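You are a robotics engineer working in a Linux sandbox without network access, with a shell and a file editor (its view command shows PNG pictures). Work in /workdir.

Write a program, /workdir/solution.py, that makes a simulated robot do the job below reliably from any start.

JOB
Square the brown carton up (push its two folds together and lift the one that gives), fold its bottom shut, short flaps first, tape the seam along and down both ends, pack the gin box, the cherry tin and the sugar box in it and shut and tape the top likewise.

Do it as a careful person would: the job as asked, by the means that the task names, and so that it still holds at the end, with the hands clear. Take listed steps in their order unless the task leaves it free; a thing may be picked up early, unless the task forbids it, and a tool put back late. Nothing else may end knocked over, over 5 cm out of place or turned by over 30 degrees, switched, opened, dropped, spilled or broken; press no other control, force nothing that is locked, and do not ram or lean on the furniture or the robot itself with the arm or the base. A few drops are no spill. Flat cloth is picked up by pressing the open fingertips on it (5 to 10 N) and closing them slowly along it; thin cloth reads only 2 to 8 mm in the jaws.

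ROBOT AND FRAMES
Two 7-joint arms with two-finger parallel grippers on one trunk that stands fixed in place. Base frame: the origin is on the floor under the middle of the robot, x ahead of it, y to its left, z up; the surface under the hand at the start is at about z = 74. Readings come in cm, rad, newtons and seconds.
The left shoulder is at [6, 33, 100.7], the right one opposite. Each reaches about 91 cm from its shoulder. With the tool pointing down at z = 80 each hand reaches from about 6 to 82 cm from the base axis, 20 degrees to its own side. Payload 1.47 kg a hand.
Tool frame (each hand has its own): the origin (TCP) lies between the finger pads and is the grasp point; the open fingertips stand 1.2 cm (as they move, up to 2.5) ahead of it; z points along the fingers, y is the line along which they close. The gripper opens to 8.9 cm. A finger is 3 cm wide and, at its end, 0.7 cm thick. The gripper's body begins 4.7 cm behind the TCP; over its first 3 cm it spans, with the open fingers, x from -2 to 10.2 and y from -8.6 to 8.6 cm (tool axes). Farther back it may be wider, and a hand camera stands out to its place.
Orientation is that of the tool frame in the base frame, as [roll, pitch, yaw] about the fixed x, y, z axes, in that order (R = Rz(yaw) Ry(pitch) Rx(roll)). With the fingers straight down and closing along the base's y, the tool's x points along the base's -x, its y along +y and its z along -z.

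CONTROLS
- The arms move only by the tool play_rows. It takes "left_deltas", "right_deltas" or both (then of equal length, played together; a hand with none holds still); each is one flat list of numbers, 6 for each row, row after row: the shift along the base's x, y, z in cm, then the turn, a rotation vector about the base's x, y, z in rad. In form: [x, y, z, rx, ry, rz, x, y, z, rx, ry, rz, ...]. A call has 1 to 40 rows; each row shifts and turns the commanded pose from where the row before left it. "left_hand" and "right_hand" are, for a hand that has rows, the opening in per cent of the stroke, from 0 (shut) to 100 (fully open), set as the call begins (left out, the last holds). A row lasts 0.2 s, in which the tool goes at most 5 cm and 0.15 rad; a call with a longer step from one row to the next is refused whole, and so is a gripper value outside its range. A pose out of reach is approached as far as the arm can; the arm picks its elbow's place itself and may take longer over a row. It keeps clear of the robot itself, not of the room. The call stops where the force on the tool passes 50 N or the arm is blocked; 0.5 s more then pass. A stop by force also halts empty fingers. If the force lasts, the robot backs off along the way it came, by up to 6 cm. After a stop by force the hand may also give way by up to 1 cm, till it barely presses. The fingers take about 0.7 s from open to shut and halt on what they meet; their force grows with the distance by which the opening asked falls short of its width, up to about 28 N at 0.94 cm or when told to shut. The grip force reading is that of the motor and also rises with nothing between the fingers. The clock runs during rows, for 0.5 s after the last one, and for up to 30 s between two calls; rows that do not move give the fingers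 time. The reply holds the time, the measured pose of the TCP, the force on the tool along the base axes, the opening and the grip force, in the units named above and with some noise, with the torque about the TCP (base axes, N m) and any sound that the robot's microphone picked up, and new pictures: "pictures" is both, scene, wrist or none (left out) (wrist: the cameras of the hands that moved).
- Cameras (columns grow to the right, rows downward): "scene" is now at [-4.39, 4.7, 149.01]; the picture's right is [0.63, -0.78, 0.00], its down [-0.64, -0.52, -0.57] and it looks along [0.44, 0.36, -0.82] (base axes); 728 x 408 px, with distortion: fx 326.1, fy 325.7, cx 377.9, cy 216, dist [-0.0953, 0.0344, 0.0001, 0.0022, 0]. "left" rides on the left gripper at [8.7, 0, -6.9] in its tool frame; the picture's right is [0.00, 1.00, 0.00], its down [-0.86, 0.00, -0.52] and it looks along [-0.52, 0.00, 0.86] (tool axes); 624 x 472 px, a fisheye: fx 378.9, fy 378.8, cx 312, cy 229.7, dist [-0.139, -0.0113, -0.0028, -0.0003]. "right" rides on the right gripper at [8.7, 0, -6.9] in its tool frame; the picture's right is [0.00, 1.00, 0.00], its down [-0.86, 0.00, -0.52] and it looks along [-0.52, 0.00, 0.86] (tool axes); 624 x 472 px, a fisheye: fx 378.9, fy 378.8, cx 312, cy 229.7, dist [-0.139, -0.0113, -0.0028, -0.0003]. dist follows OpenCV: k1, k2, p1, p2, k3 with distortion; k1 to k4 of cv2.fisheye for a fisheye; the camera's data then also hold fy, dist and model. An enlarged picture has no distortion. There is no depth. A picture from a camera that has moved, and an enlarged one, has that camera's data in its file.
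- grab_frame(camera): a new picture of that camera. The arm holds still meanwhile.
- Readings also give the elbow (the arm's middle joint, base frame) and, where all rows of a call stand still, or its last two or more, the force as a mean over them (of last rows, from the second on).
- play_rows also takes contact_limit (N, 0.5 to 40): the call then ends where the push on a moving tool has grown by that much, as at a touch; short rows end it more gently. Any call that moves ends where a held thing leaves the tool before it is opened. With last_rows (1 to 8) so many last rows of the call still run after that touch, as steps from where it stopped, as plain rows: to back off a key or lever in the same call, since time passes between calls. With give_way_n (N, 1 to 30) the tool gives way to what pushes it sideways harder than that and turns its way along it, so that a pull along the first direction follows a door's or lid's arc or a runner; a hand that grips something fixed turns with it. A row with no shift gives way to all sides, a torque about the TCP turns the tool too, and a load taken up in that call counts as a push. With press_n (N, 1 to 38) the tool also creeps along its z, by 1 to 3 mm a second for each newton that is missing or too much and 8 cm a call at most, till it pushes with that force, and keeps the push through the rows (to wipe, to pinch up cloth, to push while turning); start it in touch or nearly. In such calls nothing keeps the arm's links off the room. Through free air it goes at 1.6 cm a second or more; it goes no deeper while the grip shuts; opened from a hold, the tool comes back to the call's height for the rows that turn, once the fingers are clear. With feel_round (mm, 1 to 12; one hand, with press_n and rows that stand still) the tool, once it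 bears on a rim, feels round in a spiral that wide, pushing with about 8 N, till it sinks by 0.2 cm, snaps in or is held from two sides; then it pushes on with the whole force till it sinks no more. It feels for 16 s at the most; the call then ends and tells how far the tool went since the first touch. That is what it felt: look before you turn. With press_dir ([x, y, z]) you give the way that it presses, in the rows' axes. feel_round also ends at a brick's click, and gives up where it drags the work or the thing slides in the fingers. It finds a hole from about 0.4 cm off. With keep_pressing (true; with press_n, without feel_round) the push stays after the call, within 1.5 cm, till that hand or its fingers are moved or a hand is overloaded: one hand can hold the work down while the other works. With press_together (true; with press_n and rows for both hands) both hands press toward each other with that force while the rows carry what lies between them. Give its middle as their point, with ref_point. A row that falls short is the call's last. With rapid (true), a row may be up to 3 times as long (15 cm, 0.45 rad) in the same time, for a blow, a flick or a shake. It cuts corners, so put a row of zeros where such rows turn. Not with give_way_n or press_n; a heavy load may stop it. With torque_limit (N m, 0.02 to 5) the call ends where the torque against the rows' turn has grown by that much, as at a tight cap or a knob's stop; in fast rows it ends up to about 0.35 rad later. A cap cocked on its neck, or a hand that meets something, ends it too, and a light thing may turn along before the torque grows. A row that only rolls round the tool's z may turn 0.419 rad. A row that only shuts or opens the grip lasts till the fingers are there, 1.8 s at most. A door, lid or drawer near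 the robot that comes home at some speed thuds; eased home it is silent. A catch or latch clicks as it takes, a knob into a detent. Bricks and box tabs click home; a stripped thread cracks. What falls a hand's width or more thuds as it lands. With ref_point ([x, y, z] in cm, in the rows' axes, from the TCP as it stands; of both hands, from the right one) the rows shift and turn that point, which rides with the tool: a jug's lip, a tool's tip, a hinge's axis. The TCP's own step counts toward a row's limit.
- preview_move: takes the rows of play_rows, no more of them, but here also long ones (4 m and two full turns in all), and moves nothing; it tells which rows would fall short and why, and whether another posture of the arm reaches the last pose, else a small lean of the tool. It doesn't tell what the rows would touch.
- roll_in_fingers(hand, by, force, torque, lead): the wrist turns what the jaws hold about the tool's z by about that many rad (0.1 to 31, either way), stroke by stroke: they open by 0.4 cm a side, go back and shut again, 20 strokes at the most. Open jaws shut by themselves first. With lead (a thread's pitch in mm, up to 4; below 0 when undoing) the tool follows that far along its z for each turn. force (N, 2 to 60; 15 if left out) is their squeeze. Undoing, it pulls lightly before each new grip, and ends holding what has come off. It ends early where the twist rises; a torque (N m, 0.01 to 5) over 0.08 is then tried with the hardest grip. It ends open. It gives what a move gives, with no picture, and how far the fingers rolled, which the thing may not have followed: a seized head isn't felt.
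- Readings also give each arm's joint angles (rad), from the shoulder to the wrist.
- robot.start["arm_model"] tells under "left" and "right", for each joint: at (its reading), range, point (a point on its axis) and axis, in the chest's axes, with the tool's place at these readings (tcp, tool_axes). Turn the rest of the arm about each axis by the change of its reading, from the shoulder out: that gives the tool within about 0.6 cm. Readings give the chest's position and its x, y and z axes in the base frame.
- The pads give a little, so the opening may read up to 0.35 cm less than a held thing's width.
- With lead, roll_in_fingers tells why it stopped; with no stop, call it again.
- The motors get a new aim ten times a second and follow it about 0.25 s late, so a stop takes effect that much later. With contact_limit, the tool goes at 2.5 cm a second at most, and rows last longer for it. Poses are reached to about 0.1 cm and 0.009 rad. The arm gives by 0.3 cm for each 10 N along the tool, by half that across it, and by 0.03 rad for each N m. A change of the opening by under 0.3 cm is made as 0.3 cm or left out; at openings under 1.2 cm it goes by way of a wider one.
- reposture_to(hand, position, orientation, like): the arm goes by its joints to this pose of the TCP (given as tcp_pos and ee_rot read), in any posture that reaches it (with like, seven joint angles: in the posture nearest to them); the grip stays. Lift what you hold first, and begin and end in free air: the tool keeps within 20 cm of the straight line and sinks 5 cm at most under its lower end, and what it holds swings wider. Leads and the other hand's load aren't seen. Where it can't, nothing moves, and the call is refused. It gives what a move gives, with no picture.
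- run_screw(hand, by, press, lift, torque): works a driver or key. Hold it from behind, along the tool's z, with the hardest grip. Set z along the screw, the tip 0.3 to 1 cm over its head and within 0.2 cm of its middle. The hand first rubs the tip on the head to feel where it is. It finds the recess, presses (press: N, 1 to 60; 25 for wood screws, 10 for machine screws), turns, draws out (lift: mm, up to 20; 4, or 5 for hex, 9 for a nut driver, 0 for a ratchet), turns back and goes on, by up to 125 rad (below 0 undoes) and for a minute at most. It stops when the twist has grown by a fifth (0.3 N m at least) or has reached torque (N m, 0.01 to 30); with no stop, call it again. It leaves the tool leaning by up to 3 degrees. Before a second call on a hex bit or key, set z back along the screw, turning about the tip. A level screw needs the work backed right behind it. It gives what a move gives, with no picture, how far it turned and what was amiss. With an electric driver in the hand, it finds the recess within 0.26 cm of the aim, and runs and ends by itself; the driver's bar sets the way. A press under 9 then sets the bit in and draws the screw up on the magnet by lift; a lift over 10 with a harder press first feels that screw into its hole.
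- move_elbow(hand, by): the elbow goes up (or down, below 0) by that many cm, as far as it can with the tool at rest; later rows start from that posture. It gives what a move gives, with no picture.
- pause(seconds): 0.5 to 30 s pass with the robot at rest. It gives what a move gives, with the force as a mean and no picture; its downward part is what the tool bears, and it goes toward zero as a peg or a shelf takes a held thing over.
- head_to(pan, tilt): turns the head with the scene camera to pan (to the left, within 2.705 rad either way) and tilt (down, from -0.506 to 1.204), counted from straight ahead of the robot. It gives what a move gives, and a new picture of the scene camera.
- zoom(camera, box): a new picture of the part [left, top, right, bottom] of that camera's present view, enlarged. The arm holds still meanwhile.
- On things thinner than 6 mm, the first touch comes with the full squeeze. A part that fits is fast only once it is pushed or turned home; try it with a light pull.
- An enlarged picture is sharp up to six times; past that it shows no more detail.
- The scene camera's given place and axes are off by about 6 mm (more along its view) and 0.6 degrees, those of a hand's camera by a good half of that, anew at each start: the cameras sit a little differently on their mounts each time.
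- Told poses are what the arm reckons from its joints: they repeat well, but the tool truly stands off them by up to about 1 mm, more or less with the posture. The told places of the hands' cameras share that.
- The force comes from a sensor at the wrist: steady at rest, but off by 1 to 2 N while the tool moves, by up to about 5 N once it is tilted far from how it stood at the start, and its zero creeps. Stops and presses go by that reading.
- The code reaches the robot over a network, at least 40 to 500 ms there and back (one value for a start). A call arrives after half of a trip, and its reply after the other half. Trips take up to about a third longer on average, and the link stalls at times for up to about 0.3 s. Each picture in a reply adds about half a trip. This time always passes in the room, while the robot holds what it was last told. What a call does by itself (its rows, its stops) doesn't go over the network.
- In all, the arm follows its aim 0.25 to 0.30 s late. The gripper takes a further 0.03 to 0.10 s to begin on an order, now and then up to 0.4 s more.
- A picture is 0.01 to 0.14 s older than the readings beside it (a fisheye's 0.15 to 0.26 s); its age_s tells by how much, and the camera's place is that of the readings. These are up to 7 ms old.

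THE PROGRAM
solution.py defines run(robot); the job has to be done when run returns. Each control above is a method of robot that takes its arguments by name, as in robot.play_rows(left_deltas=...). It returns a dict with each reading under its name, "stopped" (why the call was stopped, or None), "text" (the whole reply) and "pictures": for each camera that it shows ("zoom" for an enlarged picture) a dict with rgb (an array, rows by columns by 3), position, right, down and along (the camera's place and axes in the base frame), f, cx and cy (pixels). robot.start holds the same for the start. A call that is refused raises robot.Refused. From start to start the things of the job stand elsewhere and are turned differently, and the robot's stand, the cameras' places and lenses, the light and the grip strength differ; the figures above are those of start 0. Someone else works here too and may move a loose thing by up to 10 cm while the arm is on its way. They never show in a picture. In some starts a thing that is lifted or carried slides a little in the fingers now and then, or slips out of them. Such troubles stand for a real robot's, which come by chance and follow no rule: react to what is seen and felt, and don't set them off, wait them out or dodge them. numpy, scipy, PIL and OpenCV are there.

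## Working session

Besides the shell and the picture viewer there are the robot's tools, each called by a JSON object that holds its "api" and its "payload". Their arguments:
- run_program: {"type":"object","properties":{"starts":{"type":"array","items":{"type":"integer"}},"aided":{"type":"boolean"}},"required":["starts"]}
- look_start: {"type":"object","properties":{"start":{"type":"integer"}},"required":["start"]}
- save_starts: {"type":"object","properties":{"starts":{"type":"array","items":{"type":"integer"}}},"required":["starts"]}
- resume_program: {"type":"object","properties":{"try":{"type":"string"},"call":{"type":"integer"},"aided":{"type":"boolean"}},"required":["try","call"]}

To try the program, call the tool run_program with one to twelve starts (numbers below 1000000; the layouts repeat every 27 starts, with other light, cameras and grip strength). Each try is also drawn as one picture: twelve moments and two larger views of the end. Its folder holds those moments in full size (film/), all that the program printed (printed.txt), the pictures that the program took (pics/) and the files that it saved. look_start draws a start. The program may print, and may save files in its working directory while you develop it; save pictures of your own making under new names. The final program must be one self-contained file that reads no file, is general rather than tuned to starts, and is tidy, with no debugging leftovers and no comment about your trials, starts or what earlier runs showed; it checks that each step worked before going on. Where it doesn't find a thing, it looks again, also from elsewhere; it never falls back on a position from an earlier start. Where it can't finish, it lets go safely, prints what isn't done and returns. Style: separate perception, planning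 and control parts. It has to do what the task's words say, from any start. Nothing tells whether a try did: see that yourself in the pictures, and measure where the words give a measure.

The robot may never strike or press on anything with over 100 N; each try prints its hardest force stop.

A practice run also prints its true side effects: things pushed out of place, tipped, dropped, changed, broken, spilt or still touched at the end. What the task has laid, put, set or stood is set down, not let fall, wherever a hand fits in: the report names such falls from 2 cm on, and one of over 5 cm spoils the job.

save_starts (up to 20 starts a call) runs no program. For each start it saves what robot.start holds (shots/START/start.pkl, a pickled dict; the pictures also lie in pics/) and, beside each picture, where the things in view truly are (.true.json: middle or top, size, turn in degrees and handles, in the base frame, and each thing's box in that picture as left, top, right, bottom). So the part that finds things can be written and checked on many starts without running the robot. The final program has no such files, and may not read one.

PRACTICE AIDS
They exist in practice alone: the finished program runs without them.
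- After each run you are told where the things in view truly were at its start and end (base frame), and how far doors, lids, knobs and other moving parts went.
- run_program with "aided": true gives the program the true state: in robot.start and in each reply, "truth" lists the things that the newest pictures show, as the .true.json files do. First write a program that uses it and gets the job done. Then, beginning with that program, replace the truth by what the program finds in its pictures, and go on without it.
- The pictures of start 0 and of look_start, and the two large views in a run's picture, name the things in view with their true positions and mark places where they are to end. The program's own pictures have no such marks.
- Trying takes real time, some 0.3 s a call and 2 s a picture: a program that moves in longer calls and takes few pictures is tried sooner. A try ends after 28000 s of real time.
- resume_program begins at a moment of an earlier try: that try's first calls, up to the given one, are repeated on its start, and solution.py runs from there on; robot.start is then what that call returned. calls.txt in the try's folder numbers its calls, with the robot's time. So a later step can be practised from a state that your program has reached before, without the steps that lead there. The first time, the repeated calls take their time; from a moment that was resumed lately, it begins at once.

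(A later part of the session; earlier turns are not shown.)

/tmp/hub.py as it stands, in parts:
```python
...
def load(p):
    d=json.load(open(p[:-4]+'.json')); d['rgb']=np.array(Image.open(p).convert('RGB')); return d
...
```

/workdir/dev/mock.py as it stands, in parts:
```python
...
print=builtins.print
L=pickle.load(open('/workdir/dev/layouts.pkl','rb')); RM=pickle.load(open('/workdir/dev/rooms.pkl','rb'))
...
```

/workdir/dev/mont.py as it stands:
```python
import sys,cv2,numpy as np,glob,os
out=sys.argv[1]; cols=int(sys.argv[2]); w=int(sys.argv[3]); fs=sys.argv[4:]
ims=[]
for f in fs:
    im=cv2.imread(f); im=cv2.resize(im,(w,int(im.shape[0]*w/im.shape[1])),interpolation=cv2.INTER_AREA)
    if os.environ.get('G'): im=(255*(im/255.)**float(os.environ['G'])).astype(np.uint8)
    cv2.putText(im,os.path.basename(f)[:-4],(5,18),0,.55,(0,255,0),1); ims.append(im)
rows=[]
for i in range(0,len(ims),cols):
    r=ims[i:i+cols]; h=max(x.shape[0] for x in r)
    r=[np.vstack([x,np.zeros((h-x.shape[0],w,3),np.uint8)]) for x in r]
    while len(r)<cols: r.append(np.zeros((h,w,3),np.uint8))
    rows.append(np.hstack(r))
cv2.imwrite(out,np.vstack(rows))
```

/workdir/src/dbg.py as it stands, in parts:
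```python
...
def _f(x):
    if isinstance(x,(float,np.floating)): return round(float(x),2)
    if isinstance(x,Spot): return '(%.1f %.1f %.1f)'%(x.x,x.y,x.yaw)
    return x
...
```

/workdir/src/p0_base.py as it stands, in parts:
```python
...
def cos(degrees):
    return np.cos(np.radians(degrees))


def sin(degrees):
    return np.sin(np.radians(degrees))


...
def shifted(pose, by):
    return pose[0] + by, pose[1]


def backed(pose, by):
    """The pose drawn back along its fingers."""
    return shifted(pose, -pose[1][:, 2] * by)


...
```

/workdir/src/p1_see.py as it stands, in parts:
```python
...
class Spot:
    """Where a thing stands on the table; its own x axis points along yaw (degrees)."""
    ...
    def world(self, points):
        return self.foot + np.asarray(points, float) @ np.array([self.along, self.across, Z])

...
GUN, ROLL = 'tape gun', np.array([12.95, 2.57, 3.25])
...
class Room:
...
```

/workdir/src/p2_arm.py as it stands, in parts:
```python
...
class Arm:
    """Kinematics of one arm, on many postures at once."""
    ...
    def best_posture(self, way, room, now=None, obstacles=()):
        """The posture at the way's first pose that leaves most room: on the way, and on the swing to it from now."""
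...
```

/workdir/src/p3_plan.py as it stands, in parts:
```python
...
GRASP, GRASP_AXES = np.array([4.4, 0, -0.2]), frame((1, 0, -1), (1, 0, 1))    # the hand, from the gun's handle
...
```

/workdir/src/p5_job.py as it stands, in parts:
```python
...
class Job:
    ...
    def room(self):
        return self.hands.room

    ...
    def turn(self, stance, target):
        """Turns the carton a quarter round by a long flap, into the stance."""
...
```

```bash
cd /workdir; for s in 17 4; do sed -n '/== flip/,$p' runs/062_start$s/log.txt | grep -v '^ *File\|^    ' | cut -c1-200; done; ls runs/062_start17/film runs/062_start17/pics | tail -30
```

```text
== flip
choose [  0.25  -0.08   2.43  -1.38 -69.11 -52.04]
lay out (49.6 -22.6 3.6) (50.1 -22.6 2.8) 0.0 0.76 (45.7 -23.6 1.8) (0, 1)
TRUE MOVE 79 red tape gun [ 58.6 -20.4  76.9] [ 35.1 -14.7  76.9] -74.0 1
STOP stopped in row 20 (right hand): the held thing left the tool; the commanded pose is now the measured one
at t 136.1 | l [47.3, 24.8, 94.79] F[0.9, -0.6, -1.4] w5.02 | r [46.43, -22.79, 104.82] F[0.4, 0.2, -0.2] w0.0
Traceback (most recent call last):
<run_path>.Trouble: a move did not get to its end: stopped in row 20 (right hand): the held thing left the tool; the commanded pose is now the measured one

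FAILED exp
END after 2 stand_up call 79 real 197
== flip
choose [1.58 0.4  3.47]
lay out (54.2 -23.8 10.5) (54.2 -23.6 9.8) 0.0 0.77 (48.0 -24.8 5.2) (0, 1)
STOP stopped in row 2 (right hand): the force on the tool changed by as much as was asked; the commanded pose now lies on the row's line, as far along as the tool got
at t 130.3 | l [47.59, 25.14, 94.58] F[-0.1, -0.1, 1.2] w4.99 | r [51.05, -24.38, 76.33] F[-0.1, -0.1, 0.9] w4.47
TRUE MOVE 79 red tape gun [ 62.8 -20.4  76.9] [ 54.1 -22.   94.6] 14.0 89
grip 27.8
hangs t 137.1 | l [47.59, 25.14, 94.57] F[0.4, 0.0, 0.9] w4.99 | r [50.99, -24.38, 107.0] F[0.3, 0.3, -4.1] w2.2
  gun ([54.1, -22.0, 94.5], 14.0, 89, [[54.2, -23.8, 103.9]])
TRUE MOVE 81 red tape gun [ 54.1 -22.   94.5] [ 73.5 -25.1  94.9] -2.0 126
TRUE MOVE 82 red tape gun [ 73.5 -25.1  94.9] [ 75.  -24.2  95.1] 5.0 128
turned t 147.8 | l [47.6, 25.13, 94.58] F[0.3, -0.2, 1.1] w4.99 | r [68.68, -23.1, 106.9] F[0.0, 0.3, -4.0] w2.15
  gun ([75.0, -24.2, 95.1], 5.0, 128, [[69.2, -23.0, 102.5]])
TRUE MOVE 84 red tape gun [ 75.  -24.2  95.1] [ 74.5 -24.2  87.6] 6.0 125
STOP stopped in row 4 (right hand): the force on the tool changed by as much as was asked; the commanded pose now lies on the row's line, as far along as the tool got
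at t 151.9 | l [47.59, 25.14, 94.58] F[0.3, -0.2, 1.1] w4.99 | r [68.67, -23.06, 99.73] F[0.0, 0.4, -3.2] w2.15
touch t 151.9 | l [47.59, 25.14, 94.58] F[0.3, -0.2, 1.1] w4.99 | r [68.67, -23.06, 99.73] F[0.0, 0.4, -3.2] w2.15
  gun ([74.5, -24.2, 87.7], 6.0, 125, [[69.0, -23.0, 95.4]])
TRUE MOVE 86 red tape gun [ 74.5 -24.2  87.7] [ 57.5 -22.9  76.8] 11.0 177
STOP stopped in row 20 (right hand): the held thing left the tool; the commanded pose is now the measured one
at t 156.5 | l [47.59, 25.14, 94.58] F[0.5, -0.1, 0.9] w4.99 | r [50.98, -24.5, 92.79] F[0.1, 0.2, 0.4] w0.0
Traceback (most recent call last):
<run_path>.Trouble: a move did not get to its end: stopped in row 20 (right hand): the held thing left the tool; the commanded pose is now the measured one

FAILED exp
END after 2 stand_up call 86 real 227
027_scene.json
027_scene.png
028_zoom.json
028_zoom.png
032_zoom.json
032_zoom.png
047_zoom.json
047_zoom.png
048_zoom.json
048_zoom.png
052_zoom.json
052_zoom.png
059_scene.json
059_scene.png
063_scene.json
063_scene.png
065_scene.json
065_scene.png
067_scene.json
067_scene.png
071_zoom.json
071_zoom.png
072_zoom.json
072_zoom.png
079_zoom.json
079_zoom.png
088_zoom.json
088_zoom.png
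092_right.json
092_right.png
```

View /workdir/runs/062_start17/film.png

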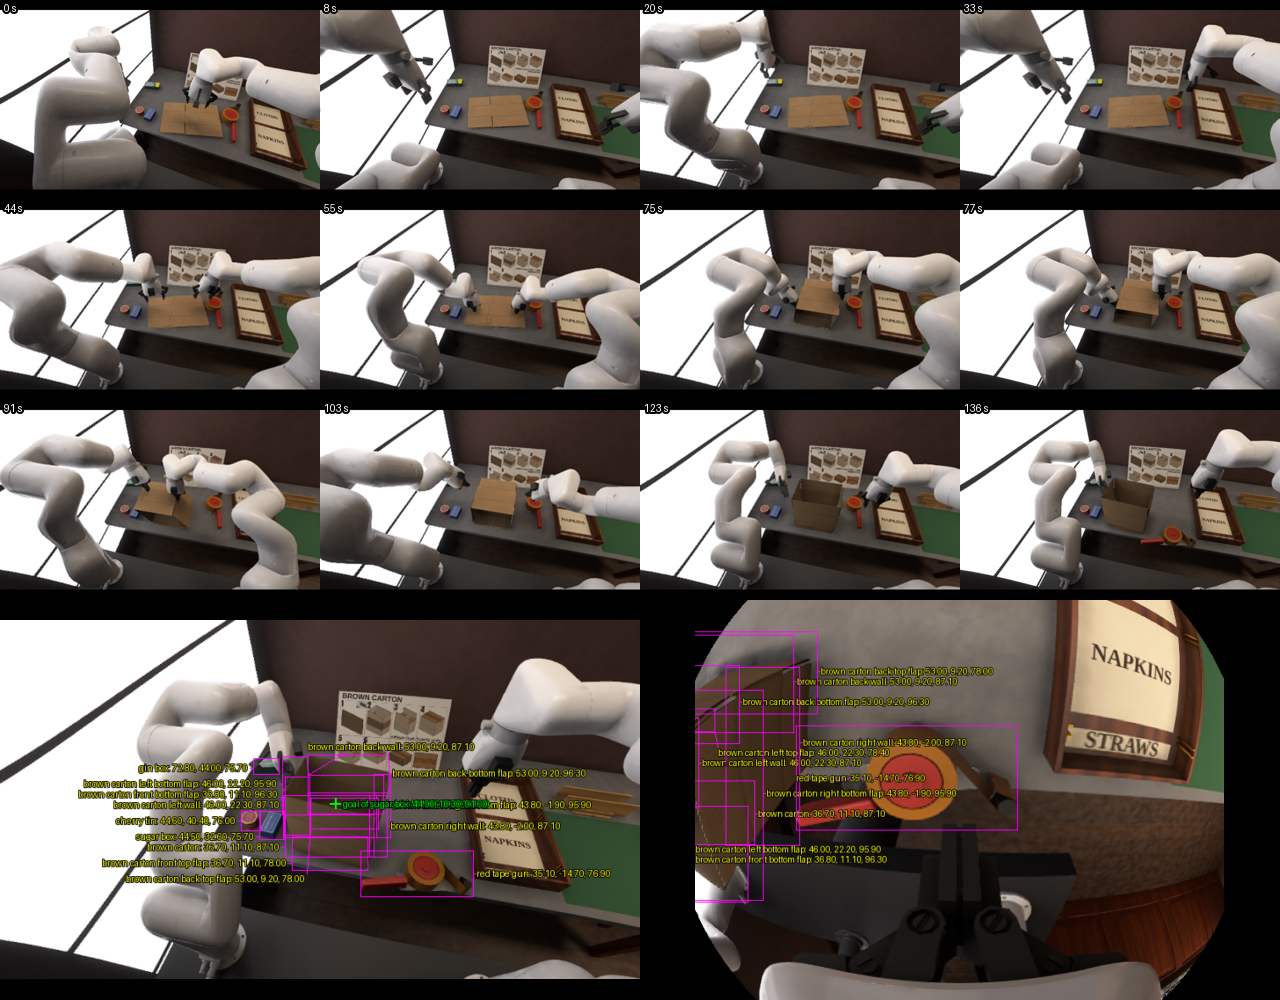

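```bash
cd /workdir; cat src/p2_arm.py; sed -n 1,75p src/p3_plan.py; ls runs/057_start4/pics | tail -8
```

```text
# ================================================================ planning: free room and arm postures

@dataclass
class Bulk:
    """A box with rounded corners that stands on the table; it may lean toward its x by so many degrees."""
    spot: Spot
    half: tuple
    top: float
    rounding: float = 0.0
    lean: float = 0.0

    def distance(self, points):
        p = self.spot.local(points)
        out = np.abs(p @ turn(Y, self.lean)[:, :2]) - self.half
        aside = np.linalg.norm(np.maximum(out, 0), axis=-1) + np.minimum(out.max(-1), 0) - self.rounding
        return np.maximum(aside, p[..., 2] - self.top)


@dataclass
class Balls:
    centres: np.ndarray
    radii: np.ndarray
    top = 0.0    # there is no use in going over them

    def distance(self, points):
        return (np.linalg.norm(points[..., None, :] - self.centres, axis=-1) - self.radii).min(-1)


def bulks(things):
    """What the goods and the tape gun take up where they lie."""
    out = []
    for name, spot in things.items():
        if name == GUN:
            roll, nose = (Spot(*spot.world(p)[:2], spot.yaw) for p in (ROLL, (16, -2.5, 0)))
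            out += [Bulk(spot, (6.8, 1), 4.4), Bulk(roll, (0, 0), 5.7, 5.3), Bulk(nose, (9.5, 2.5), 5.9)]
        else:
            length, width, height = GOODS[name]
            rounding = width / 2 if length == width else 0
            out.append(Bulk(spot, (length / 2 - rounding, width / 2 - rounding), height, rounding))
    return out


def fixtures(room):
    """The leaflet and the window."""
    return [Bulk(Spot(*room.leaflet.world((6, 0, 0))[:2], room.leaflet.yaw), (6, LEAFLET + 1), 27, lean=25),
            Bulk(Spot(50, room.left + 50.5, 0), (150, 50), 200)]


def clearance(points, obstacles):
    return min((bulk.distance(points).min() for bulk in obstacles), default=np.inf)


@dataclass
class Load:
    """What a hand holds, in its tool frame: balls round it (place, radius), and the side that may not point down."""
    balls: list
    top: np.ndarray


LIGHT_LOAD = Load([], -Z)


class Arm:
    """Kinematics of one arm, on many postures at once."""

    def __init__(self, start, hand):
        model = start['arm_model'][hand]
        chest, origin = np.array(start['chest axes']).T, np.array(start['chest position'])
        self.rest = np.array(model['at'])
        self.low, self.high = np.array(model['range']).T
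        self.points = np.array(model['point']) @ chest.T + origin
        self.axes = np.array([unit(a) for a in model['axis']]) @ chest.T
        self.tcp = chest @ model['tcp'] + origin
        tool = chest @ np.array(model['tool_axes']).T
        self.tool = frame(tool[:, 2], tool[:, 0])
        self.skew = [np.cross(np.eye(3), a) for a in self.axes]
        self.side, self.load = SIDES[hand], LIGHT_LOAD

    def forward(self, q):
        spin, shift = np.tile(np.eye(3), (len(q), 1, 1)), np.zeros((len(q), 3))
        points, axes = np.empty((2, len(q), 7, 3))
        for i, (point, skew) in enumerate(zip(self.points, self.skew)):
            points[:, i], axes[:, i] = spin @ point + shift, spin @ self.axes[i]
            d = (q[:, i] - self.rest[i])[:, None, None]
            spin = spin @ (np.eye(3) + np.sin(d) * skew + (1 - np.cos(d)) * (skew @ skew))
            shift = points[:, i] - spin @ point
        return spin @ self.tcp + shift, spin @ self.tool, points, axes

    def solve(self, pose, q, rounds):
        """Least joint motion to the pose; gives the postures and how far each falls short."""
        for _ in range(rounds):
            p, tool, points, axes = self.forward(q)
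            miss = np.hstack([(pose[0] - p) / 30, rotvec(pose[1] @ tool.transpose(0, 2, 1))])
            jt = np.concatenate([np.cross(axes, p[:, None] - points) / 30, axes], axis=2)
            step = (jt @ np.linalg.solve(jt.transpose(0, 2, 1) @ jt + 1e-4 * np.eye(6), miss[..., None]))[..., 0]
            step *= 0.3 / np.maximum(np.abs(step).max(1, keepdims=True), 0.3)
            q = np.clip(q + step, self.low, self.high)
        return q, 30 * np.abs(miss).max(1)

    def balls(self, q):
        """Centres and radii of balls that hold the links, and of those that hold the hand."""
        p, tool, points, axes = self.forward(q)
        shoulder, upper, elbow, wrist = (points[:, i] for i in (1, 2, 3, 4))
        fore = wrist + axes[:, 4] * np.sum(axes[:, 4] * (elbow - wrist), 1, keepdims=True)
        out = axes[:, 3] * self.side    # the forearm is cranked to this side
        links = [(elbow + out * 7, 6), (fore + (wrist - fore) * 0.27 + out * 7, 6), (elbow - out * 2, 6)]
        links += [(upper, 7), ((shoulder + upper) / 2, 8)]
        links += [(wrist + axes[:, 5] * s, 5.5) for s in (-3.5, 3.5)]
        links += [(fore + (wrist - fore) * s, 6) for s in (0.25, 0.5, 0.75)]
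        links += [(p - tool[:, :, 2] * s, 5) for s in (22, 27)]
        parts = [((0, 3, 0), 2.5), ((0, -3, 0), 2.5), ((0, 5.5, -6), 3.2), ((0, -5.5, -6), 3.2),
                 ((8.5, 0, -7.5), 3.2), ((-3, 0, -16), 5), ((0, 0, -12), 5)]
        hand = [(p + tool @ np.array(place, float), r) for place, r in parts + self.load.balls]
        return [(np.stack([c for c, _ in group], 1), np.array([r for _, r in group])) for group in (links, hand)]

    def clearance(self, q, obstacles):
        """Free room (cm) between each posture and the obstacles."""
        return np.min([(bulk.distance(centres) - radii).min(1) for centres, radii in self.balls(q) for bulk in obstacles], 0)

    def margin(self, q, room):
        """Free room (cm) round each posture. Joint limits and singular postures count in; a near touch counts extra."""
        (links, radii), (hand, hand_radii) = self.balls(q)
        every, all_radii = np.concatenate([links, hand], 1), np.r_[radii, hand_radii]
        fixed = np.minimum(*(bulk.distance(every) - all_radii + 0.5 for bulk in fixtures(room)))
        mast = np.hypot(every[..., 0] + 8, every[..., 1]) - all_radii - 6
        table = links[..., 2] - radii - TABLE - 6
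        limits = 25 * np.minimum(q - self.low, self.high - q)
        stretch = 25 * (q[:, 3:4] - 0.35)
        singular = 12 * (np.hypot(np.sin(q[:, 1:2]), np.cos(q[:, 2:3])) - 0.25)
        upset = 25 * (self.forward(q)[1][:, 2:] @ self.load.top + 0.25)
        return np.concatenate([fixed + 3 * np.minimum(fixed - 1.5, 0), mast, table, limits, stretch, singular, upset], 1).min(1)

    def trace(self, q, way):
        """The postures that each of q passes through on the way's straight lines, and how far they fall short."""
        for a, b in zip(way, way[1:]):
            distance, angle = gap(a, b)
            count = int(max(distance / 3, angle / 0.12)) + 1
            for k in range(1, count + 1):
                q, short = self.solve(between(a, b, k / count), q, 3)
                yield q, short

    def follow(self, q, way, room):
        """The least margin while each posture follows the way, and where it ends."""
        worst = self.margin(q, room)
        for after, short in self.trace(q, way):
            calm, q = 15 * (0.6 - np.abs(after - q).max(1)), after
            worst = np.minimum.reduce([worst, calm, np.where(short > 0.3, -20 - short, self.margin(q, room))])
        return worst, q

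    def would_touch(self, q, way, room):
        """Whether the arm would run into the leaflet or the window if it followed the way from the posture."""
        free = self.clearance(np.vstack([q] + [after for after, _ in self.trace(q[None], way)]), fixtures(room))
        return free.min() < min(-0.3, free[0] - 0.1)

    def postures(self, pose):
        """Postures that reach the pose, with the elbow in many places."""
        toward = np.radians(bearing(pose[0] - pose[1][:, 2] * 25 - self.points[0]))
        seeds = [[toward + swing, pitch, -swing, 1.8, 0, 1.2, roll] for swing in np.linspace(-1.2, 1.2, 7)
                 for pitch in (-0.4, 0.5) for roll in (-2, 0, 2)]
        q, short = self.solve(pose, np.array(seeds), 40)
        return q[short < 0.05]

    def best_posture(self, way, room, now=None, obstacles=()):
        """The posture at the way's first pose that leaves most room: on the way, and on the swing to it from now."""
        q = self.postures(way[0])
        if not len(q):
            return -99.0, -99.0, None
        on_way = self.follow(q, way, room)[0]
        on_swing = np.full(len(q), np.inf)
        # Plain postures are preferred; an upright upper arm leaves open which way the robot turns it.
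        cost = np.abs(q[:, [2, 4]]) @ (1.0, 0.4) + 3 * (np.abs(q[:, 2]) > 2.2) + 2 * (np.abs(q[:, 1]) < 0.12)
        if now is not None:
            allowed = max(0.0, 3 - self.margin(now[None], room)[0])
            for share in np.linspace(0.06, 0.94, 15):
                passing = now + (q - now) * share
                on_swing = np.minimum.reduce([on_swing, self.margin(passing, room) + allowed,
                                              self.clearance(passing, obstacles)])
            cost += 0.1 * np.abs(q - now).sum(1)
        least = np.minimum(on_way, on_swing)
        best = np.argmax(np.minimum(least, 6) + np.minimum(least - 2, 0) - cost)
        return on_way[best], on_swing[best], q[best]


# ================================================================ planning: poses of the hands
# A plan is a dict of stages, in their order; a stage gives each hand that moves in it a list of poses.

STROKE = 8.9
SIDES = {'left': 1, 'right': -1}
PARK = {'left': (np.array([23.0, 32.0, 116.0]), frame(-Z, heading(-15))),
        'right': (np.array([23.0, -33.0, 116.0]), frame(-Z, heading(15)))}
STOPS = {hand: [PARK[hand], shifted(PARK[hand], X * 14 - Y * 14 * side), shifted(PARK[hand], X * 24 - Y * 8 * side)]
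         for hand, side in SIDES.items()}


def ways_of(plan):
    return {hand: [pose for stage in plan.values() for pose in stage.get(hand, ())]
            for hand in HANDS if any(hand in stage for stage in plan.values())}


def both(pose, values):
    """A stage in which each hand goes through pose(hand, value)."""
    return {hand: [pose(hand, value) for value in values] for hand in HANDS}


def ahead(width):
    """How far the fingertips stand ahead of the TCP."""
    return np.sqrt(30.25 - (width / 2 - 0.87) ** 2) - 3


def hand_points(pose, width):
    """Corners of the fingers, knuckles, body and camera."""
    knuckle = [np.interp(width, (0, 3.5, 6.3, 8.9), v) for v in ((5.1, 6.7, 7.8, 8.6), (-4, -4.7, -5.6, -6.8))]
    parts = [block((4.6, 10.2, 0), (0, 0, -4.7)), block((7.4, 8.4, 0), (0, 0, -15.5)),
             block((2.3, 3.4, 3.7), (-4.65, 0, -10.15)), block((3.3, 3.6, 3.2), (8.95, 0, -8.1))]
    for side in (1, -1):
        parts += [block((breadth, 1.3, 3), (0, side * (width / 2 + 0.65), ahead(width) - 2.4)) for breadth in (1, 3)]
        parts += [block((3, 0.6, 0), (0, side * (width / 2 + 0.3), ahead(width))),
                  block((1.4, 0, 0), (0, side * knuckle[0], knuckle[1]))]
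    return pose[0] + np.vstack(parts) @ pose[1].T


def pointing(spot, hand, lean, pitch):
    """Where the fingers point: down, pitched forward, with the hand leaning out to its own side."""
    return (spot.along * sin(pitch) - Z * cos(pitch)) * cos(lean) - spot.across * SIDES[hand] * sin(lean)


def outward(spot, hand, lean, pitch):
    return frame(pointing(spot, hand, lean, pitch), spot.across * SIDES[hand])


def touch(point, tool, width=0.0, x=0.0, y=0.0):
    """The pose that has the fingertips' place (x, y) at the point."""
    return point - tool @ (x, y, ahead(width)), tool


def stand(point, tool, width=0.0, y=0.0):
    """The pose that has the fingertips' lower edge at the point's height."""
    return touch(point + Z * 1.5 * abs(tool[2, 0]), tool, width, y=y)


def raised(pose, rise, top):
    """The pose raised by up to rise, toward having the fingers at the height top, and drawn in if it is far out."""
    by = np.clip(top - hand_points(pose, 4)[:, 2].min(), 0, rise)
    return shifted(pose, (Z - X * np.interp(pose[0][0], (48, 58), (0, 0.4))) * by)


@dataclass
class Swing:
    """A move by the joints, from the start pose to the end pose in the posture; margin is the room that it leaves."""
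    margin: float
    start: tuple
    end: tuple
    posture: np.ndarray


def plan_swing(arm, pose, now, way, room, obstacles):
    """A swing to the start of the way: straight there if that is clear of the obstacles, else higher up."""
    top, options = TABLE + max(bulk.top for bulk in obstacles) + 6, []
263_zoom.json
263_zoom.png
266_right.json
266_right.png
269_right.json
269_right.png
270_scene.json
270_scene.png
```

```bash
cd /workdir; sed -n 75,112p src/p3_plan.py; ls runs/062_start4/pics | tail -5; grep -h "^find tape\|slip: no gun" runs/05[0-8]_*/log.txt | head -40; grep -l "find tape" runs/05[0-8]_*/log.txt
```

```text
    top, options = TABLE + max(bulk.top for bulk in obstacles) + 6, []
    for rise in (0, 8, 16):
        start, end = raised(pose, rise, top), raised(way[0], rise, top)
        on_rise, q = arm.follow(now[None], [pose, start], room)
        on_way, on_swing, posture = arm.best_posture([end] + way, room, q[0], obstacles)
        lost = max(0.0, min(arm.margin(now[None], room)[0], 1) - on_rise[0])
        options.append(Swing(min(on_way + 1, on_swing - lost), start, end, posture))
        if options[-1].margin > min(2.0, on_way):
            break
    return max(options, key=lambda swing: swing.margin)


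def plan_route(arm, pose, now, way, room, obstacles, stops):
    """One swing to the start of the way or, if that leaves more room, two by way of one of the stops."""
    route = [plan_swing(arm, pose, now, way, room, obstacles)]
    for stop in stops:
        least = min(swing.margin for swing in route)
        if least > 1:
            break
        out = plan_swing(arm, pose, now, [stop], room, obstacles)
        back = plan_swing(arm, stop, out.posture, way, room, obstacles)
        if min(out.margin, back.margin) > least + 0.7:
            route = [out, back]
    return route


def lifted(pose, top):
    """The pose raised straight up till the fingers are at the height top, if they are lower."""
    return shifted(pose, Z * max(0.0, top - hand_points(pose, 4)[:, 2].min()))


def relieved(pose, force):
    """The pose moved a little away from what pushes on it from the side."""
    push = at_height(force, 0)
    return shifted(pose, unit(push) * 2 if np.linalg.norm(push) > 5 else 0)


def look_pose(points, room, bearing_of_camera, obstacles):
098_scene.png
102_scene.json
102_scene.png
104_scene.json
104_scene.png
find tape gun (41.5 3.9 -17.7) 0.04
find tape gun (40.3 8.6 -50.0) 0.0
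find tape gun (83.5 -43.3 -78.2) 0.0
find tape gun (41.1 3.9 -17.3) 0.04
find tape gun (40.5 8.5 -50.0) 0.0
find tape gun (81.9 -43.5 -74.1) 0.0
find tape gun (48.5 4.8 2.4) 0.0
find tape gun (32.5 15.8 -60.0) 0.0
find tape gun (36.5 -6.4 22.5) 0.23
find tape gun (48.5 4.5 3.0) 0.0
find tape gun (32.5 15.8 -60.0) 0.0
find tape gun (36.5 -6.4 22.3) 0.22
find tape gun (48.6 4.3 4.0) 0.0
find tape gun (32.5 15.8 -60.0) 0.0
find tape gun (36.5 -6.4 22.1) 0.22
find tape gun (48.5 4.7 2.8) 0.0
find tape gun (32.5 15.8 -60.0) 0.0
find tape gun (36.5 -6.3 22.6) 0.24
find tape gun (51.4 7.3 -9.5) 0.5
find tape gun (42.9 6.2 -70.0) 0.0
find tape gun (53.5 1.9 -13.0) 0.63
find tape gun (51.3 7.4 -9.7) 0.5
find tape gun (43.1 6.3 -70.0) 0.0
find tape gun (53.5 1.9 -12.6) 0.63
find tape gun (51.4 7.3 -9.0) 0.49
find tape gun (43.1 6.2 -70.0) 0.0
find tape gun (53.6 1.9 -12.7) 0.63
find tape gun (51.4 7.4 -9.9) 0.5
find tape gun (42.9 6.2 -70.0) 0.0
find tape gun (53.6 1.8 -12.9) 0.62
find tape gun (46.6 -24.5 -6.7) 0.92
find tape gun (42.3 -23.8 -12.6) 0.93
runs/055_start11/log.txt
runs/057_start0/log.txt
runs/057_start4/log.txt
runs/058_start24/log.txt
```

```bash
cd /workdir; ls runs/062_start4/film; python3 dev/mont.py /tmp/m.png 2 640 runs/057_start4/pics/266_right.png runs/057_start4/pics/269_right.png
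```

```text
00_0s.png
01_9s.png
02_27s.png
03_37s.png
04_51s.png
05_69s.png
06_78s.png
07_92s.png
08_110s.png
09_124s.png
10_146s.png
11_157s.png
```

View /tmp/m.png

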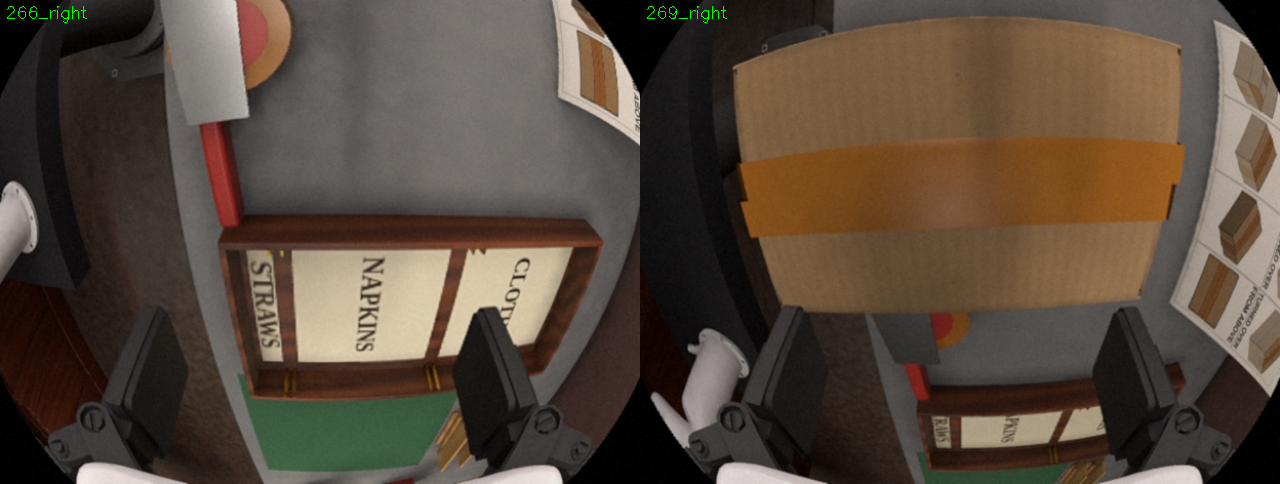

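```bash
cd /workdir; grep -n "class Room" -A16 src/p1_see.py; cat > /tmp/tl2.py <<'EOF'
import sys,pickle; a=sys.argv[1:]; sys.argv=['x']
exec(open('/workdir/dev/mock.py').read())
def release(T,sig,rho,d):
    Sx=np.column_stack([T.along,T.across,Z])@turn(Y,sig)@turn(X,rho)
    h=20.5*sin(sig)+2.5
    p=T.world((24.7-20.5*cos(sig),0,h)); pose=(p,Sx@GRASP_AXES)
    return [shifted(pose,Z*8),pose,backed(pose,d)]
for n in (0,4,7,8,18,21,25):
    st=pickle.load(open(f'/workdir/shots/{n}/start.pkl','rb')); arm=Arm(st,'right'); room=Room(RM[n][0],RM[n][1],Spot(*RM[n][2])); home=Spot(**L[n][1][GUN])
    print(n,S._f(home),room.front,room.back)
    for sig,rho,d in ((45,180,16),(55,180,16),(25,-120,7),(30,125,7),(35,-135,9),(40,140,9)):
        o=[]
        for yaw in (-25,0,25):
            T=Spot(min(home.x+6,room.back-29),home.y-12*sin(yaw),yaw)
            o.append(round(float(arm.best_posture(release(T,sig,rho,d),room)[0])))
        print('   ',sig,rho,o)
EOF
python3 /tmp/tl2.py
```

```text
311:class Room:
312-    front: float     # x of the table's front edge
313-    left: float      # y of the table's left edge; the window stands just beyond it
314-    leaflet: Spot    # the middle of the foot of the leaflet, which stands at the back
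315-
316-    @property
317-    def back(self):
318-        return self.leaflet.x - LEAFLET * abs(sin(self.leaflet.yaw))
319-
320-
321-LEAFLET = 22.0    # half its width
322-
323-
324-def largest(mask):
325-    labels = ndimage.label(mask)[0]
326-    return labels == 1 + np.argmax(np.bincount(labels.ravel(), minlength=2)[1:])
327-
0 (44.7 -14.0 -10.9) 28.5 77.98221107254498
    45 180 [6, 6, 3]
    55 180 [8, 8, 4]
    25 -120 [-1, -1, -1]
    30 125 [2, 2, 2]
    35 -135 [3, 3, 3]
    40 140 [6, 3, 5]
4 (53.4 -23.6 10.4) 36.75 80.61604705837976
    45 180 [6, 4, 5]
    55 180 [8, 6, 7]
    25 -120 [-1, -1, -1]
    30 125 [1, 2, 2]
    35 -135 [3, 3, 3]
    40 140 [5, 6, 6]
7 (57.5 -28.0 -1.5) 41.75 91.49104705837976
    45 180 [6, 2, 6]
    55 180 [8, 7, 8]
    25 -120 [-1, -1, -1]
    30 125 [2, 2, 2]
    35 -135 [3, 3, 3]
    40 140 [2, 6, 6]
8 (59.1 -24.5 -9.1) 48.25 98.11604705837976
    45 180 [6, 4, 6]
    55 180 [8, 6, 7]
    25 -120 [-1, -1, -1]
    30 125 [1, 2, 2]
    35 -135 [3, 3, 3]
    40 140 [3, 6, 6]
18 (38.2 -9.7 -19.0) 18.5 66.375
    45 180 [4, 5, -21]
    55 180 [7, 6, 0]
    25 -120 [-1, -1, -1]
    30 125 [2, 1, 2]
    35 -135 [3, 3, 3]
    40 140 [6, 0, 4]
21 (43.8 -22.0 15.1) 22.5 68.97360896265523
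    45 180 [6, -2, -1]
    55 180 [8, 2, 0]
    25 -120 [-1, -1, -1]
    30 125 [1, 2, 2]
    35 -135 [3, 3, 1]
    40 140 [1, 1, 6]
25 (62.0 -24.1 -4.3) 47.25 89.18819177887856
    45 180 [6, 4, 6]
    55 180 [8, 4, 8]
    25 -120 [-1, -1, -1]
    30 125 [0, 2, 2]
    35 -135 [3, 3, 3]
    40 140 [4, 6, 6]
```

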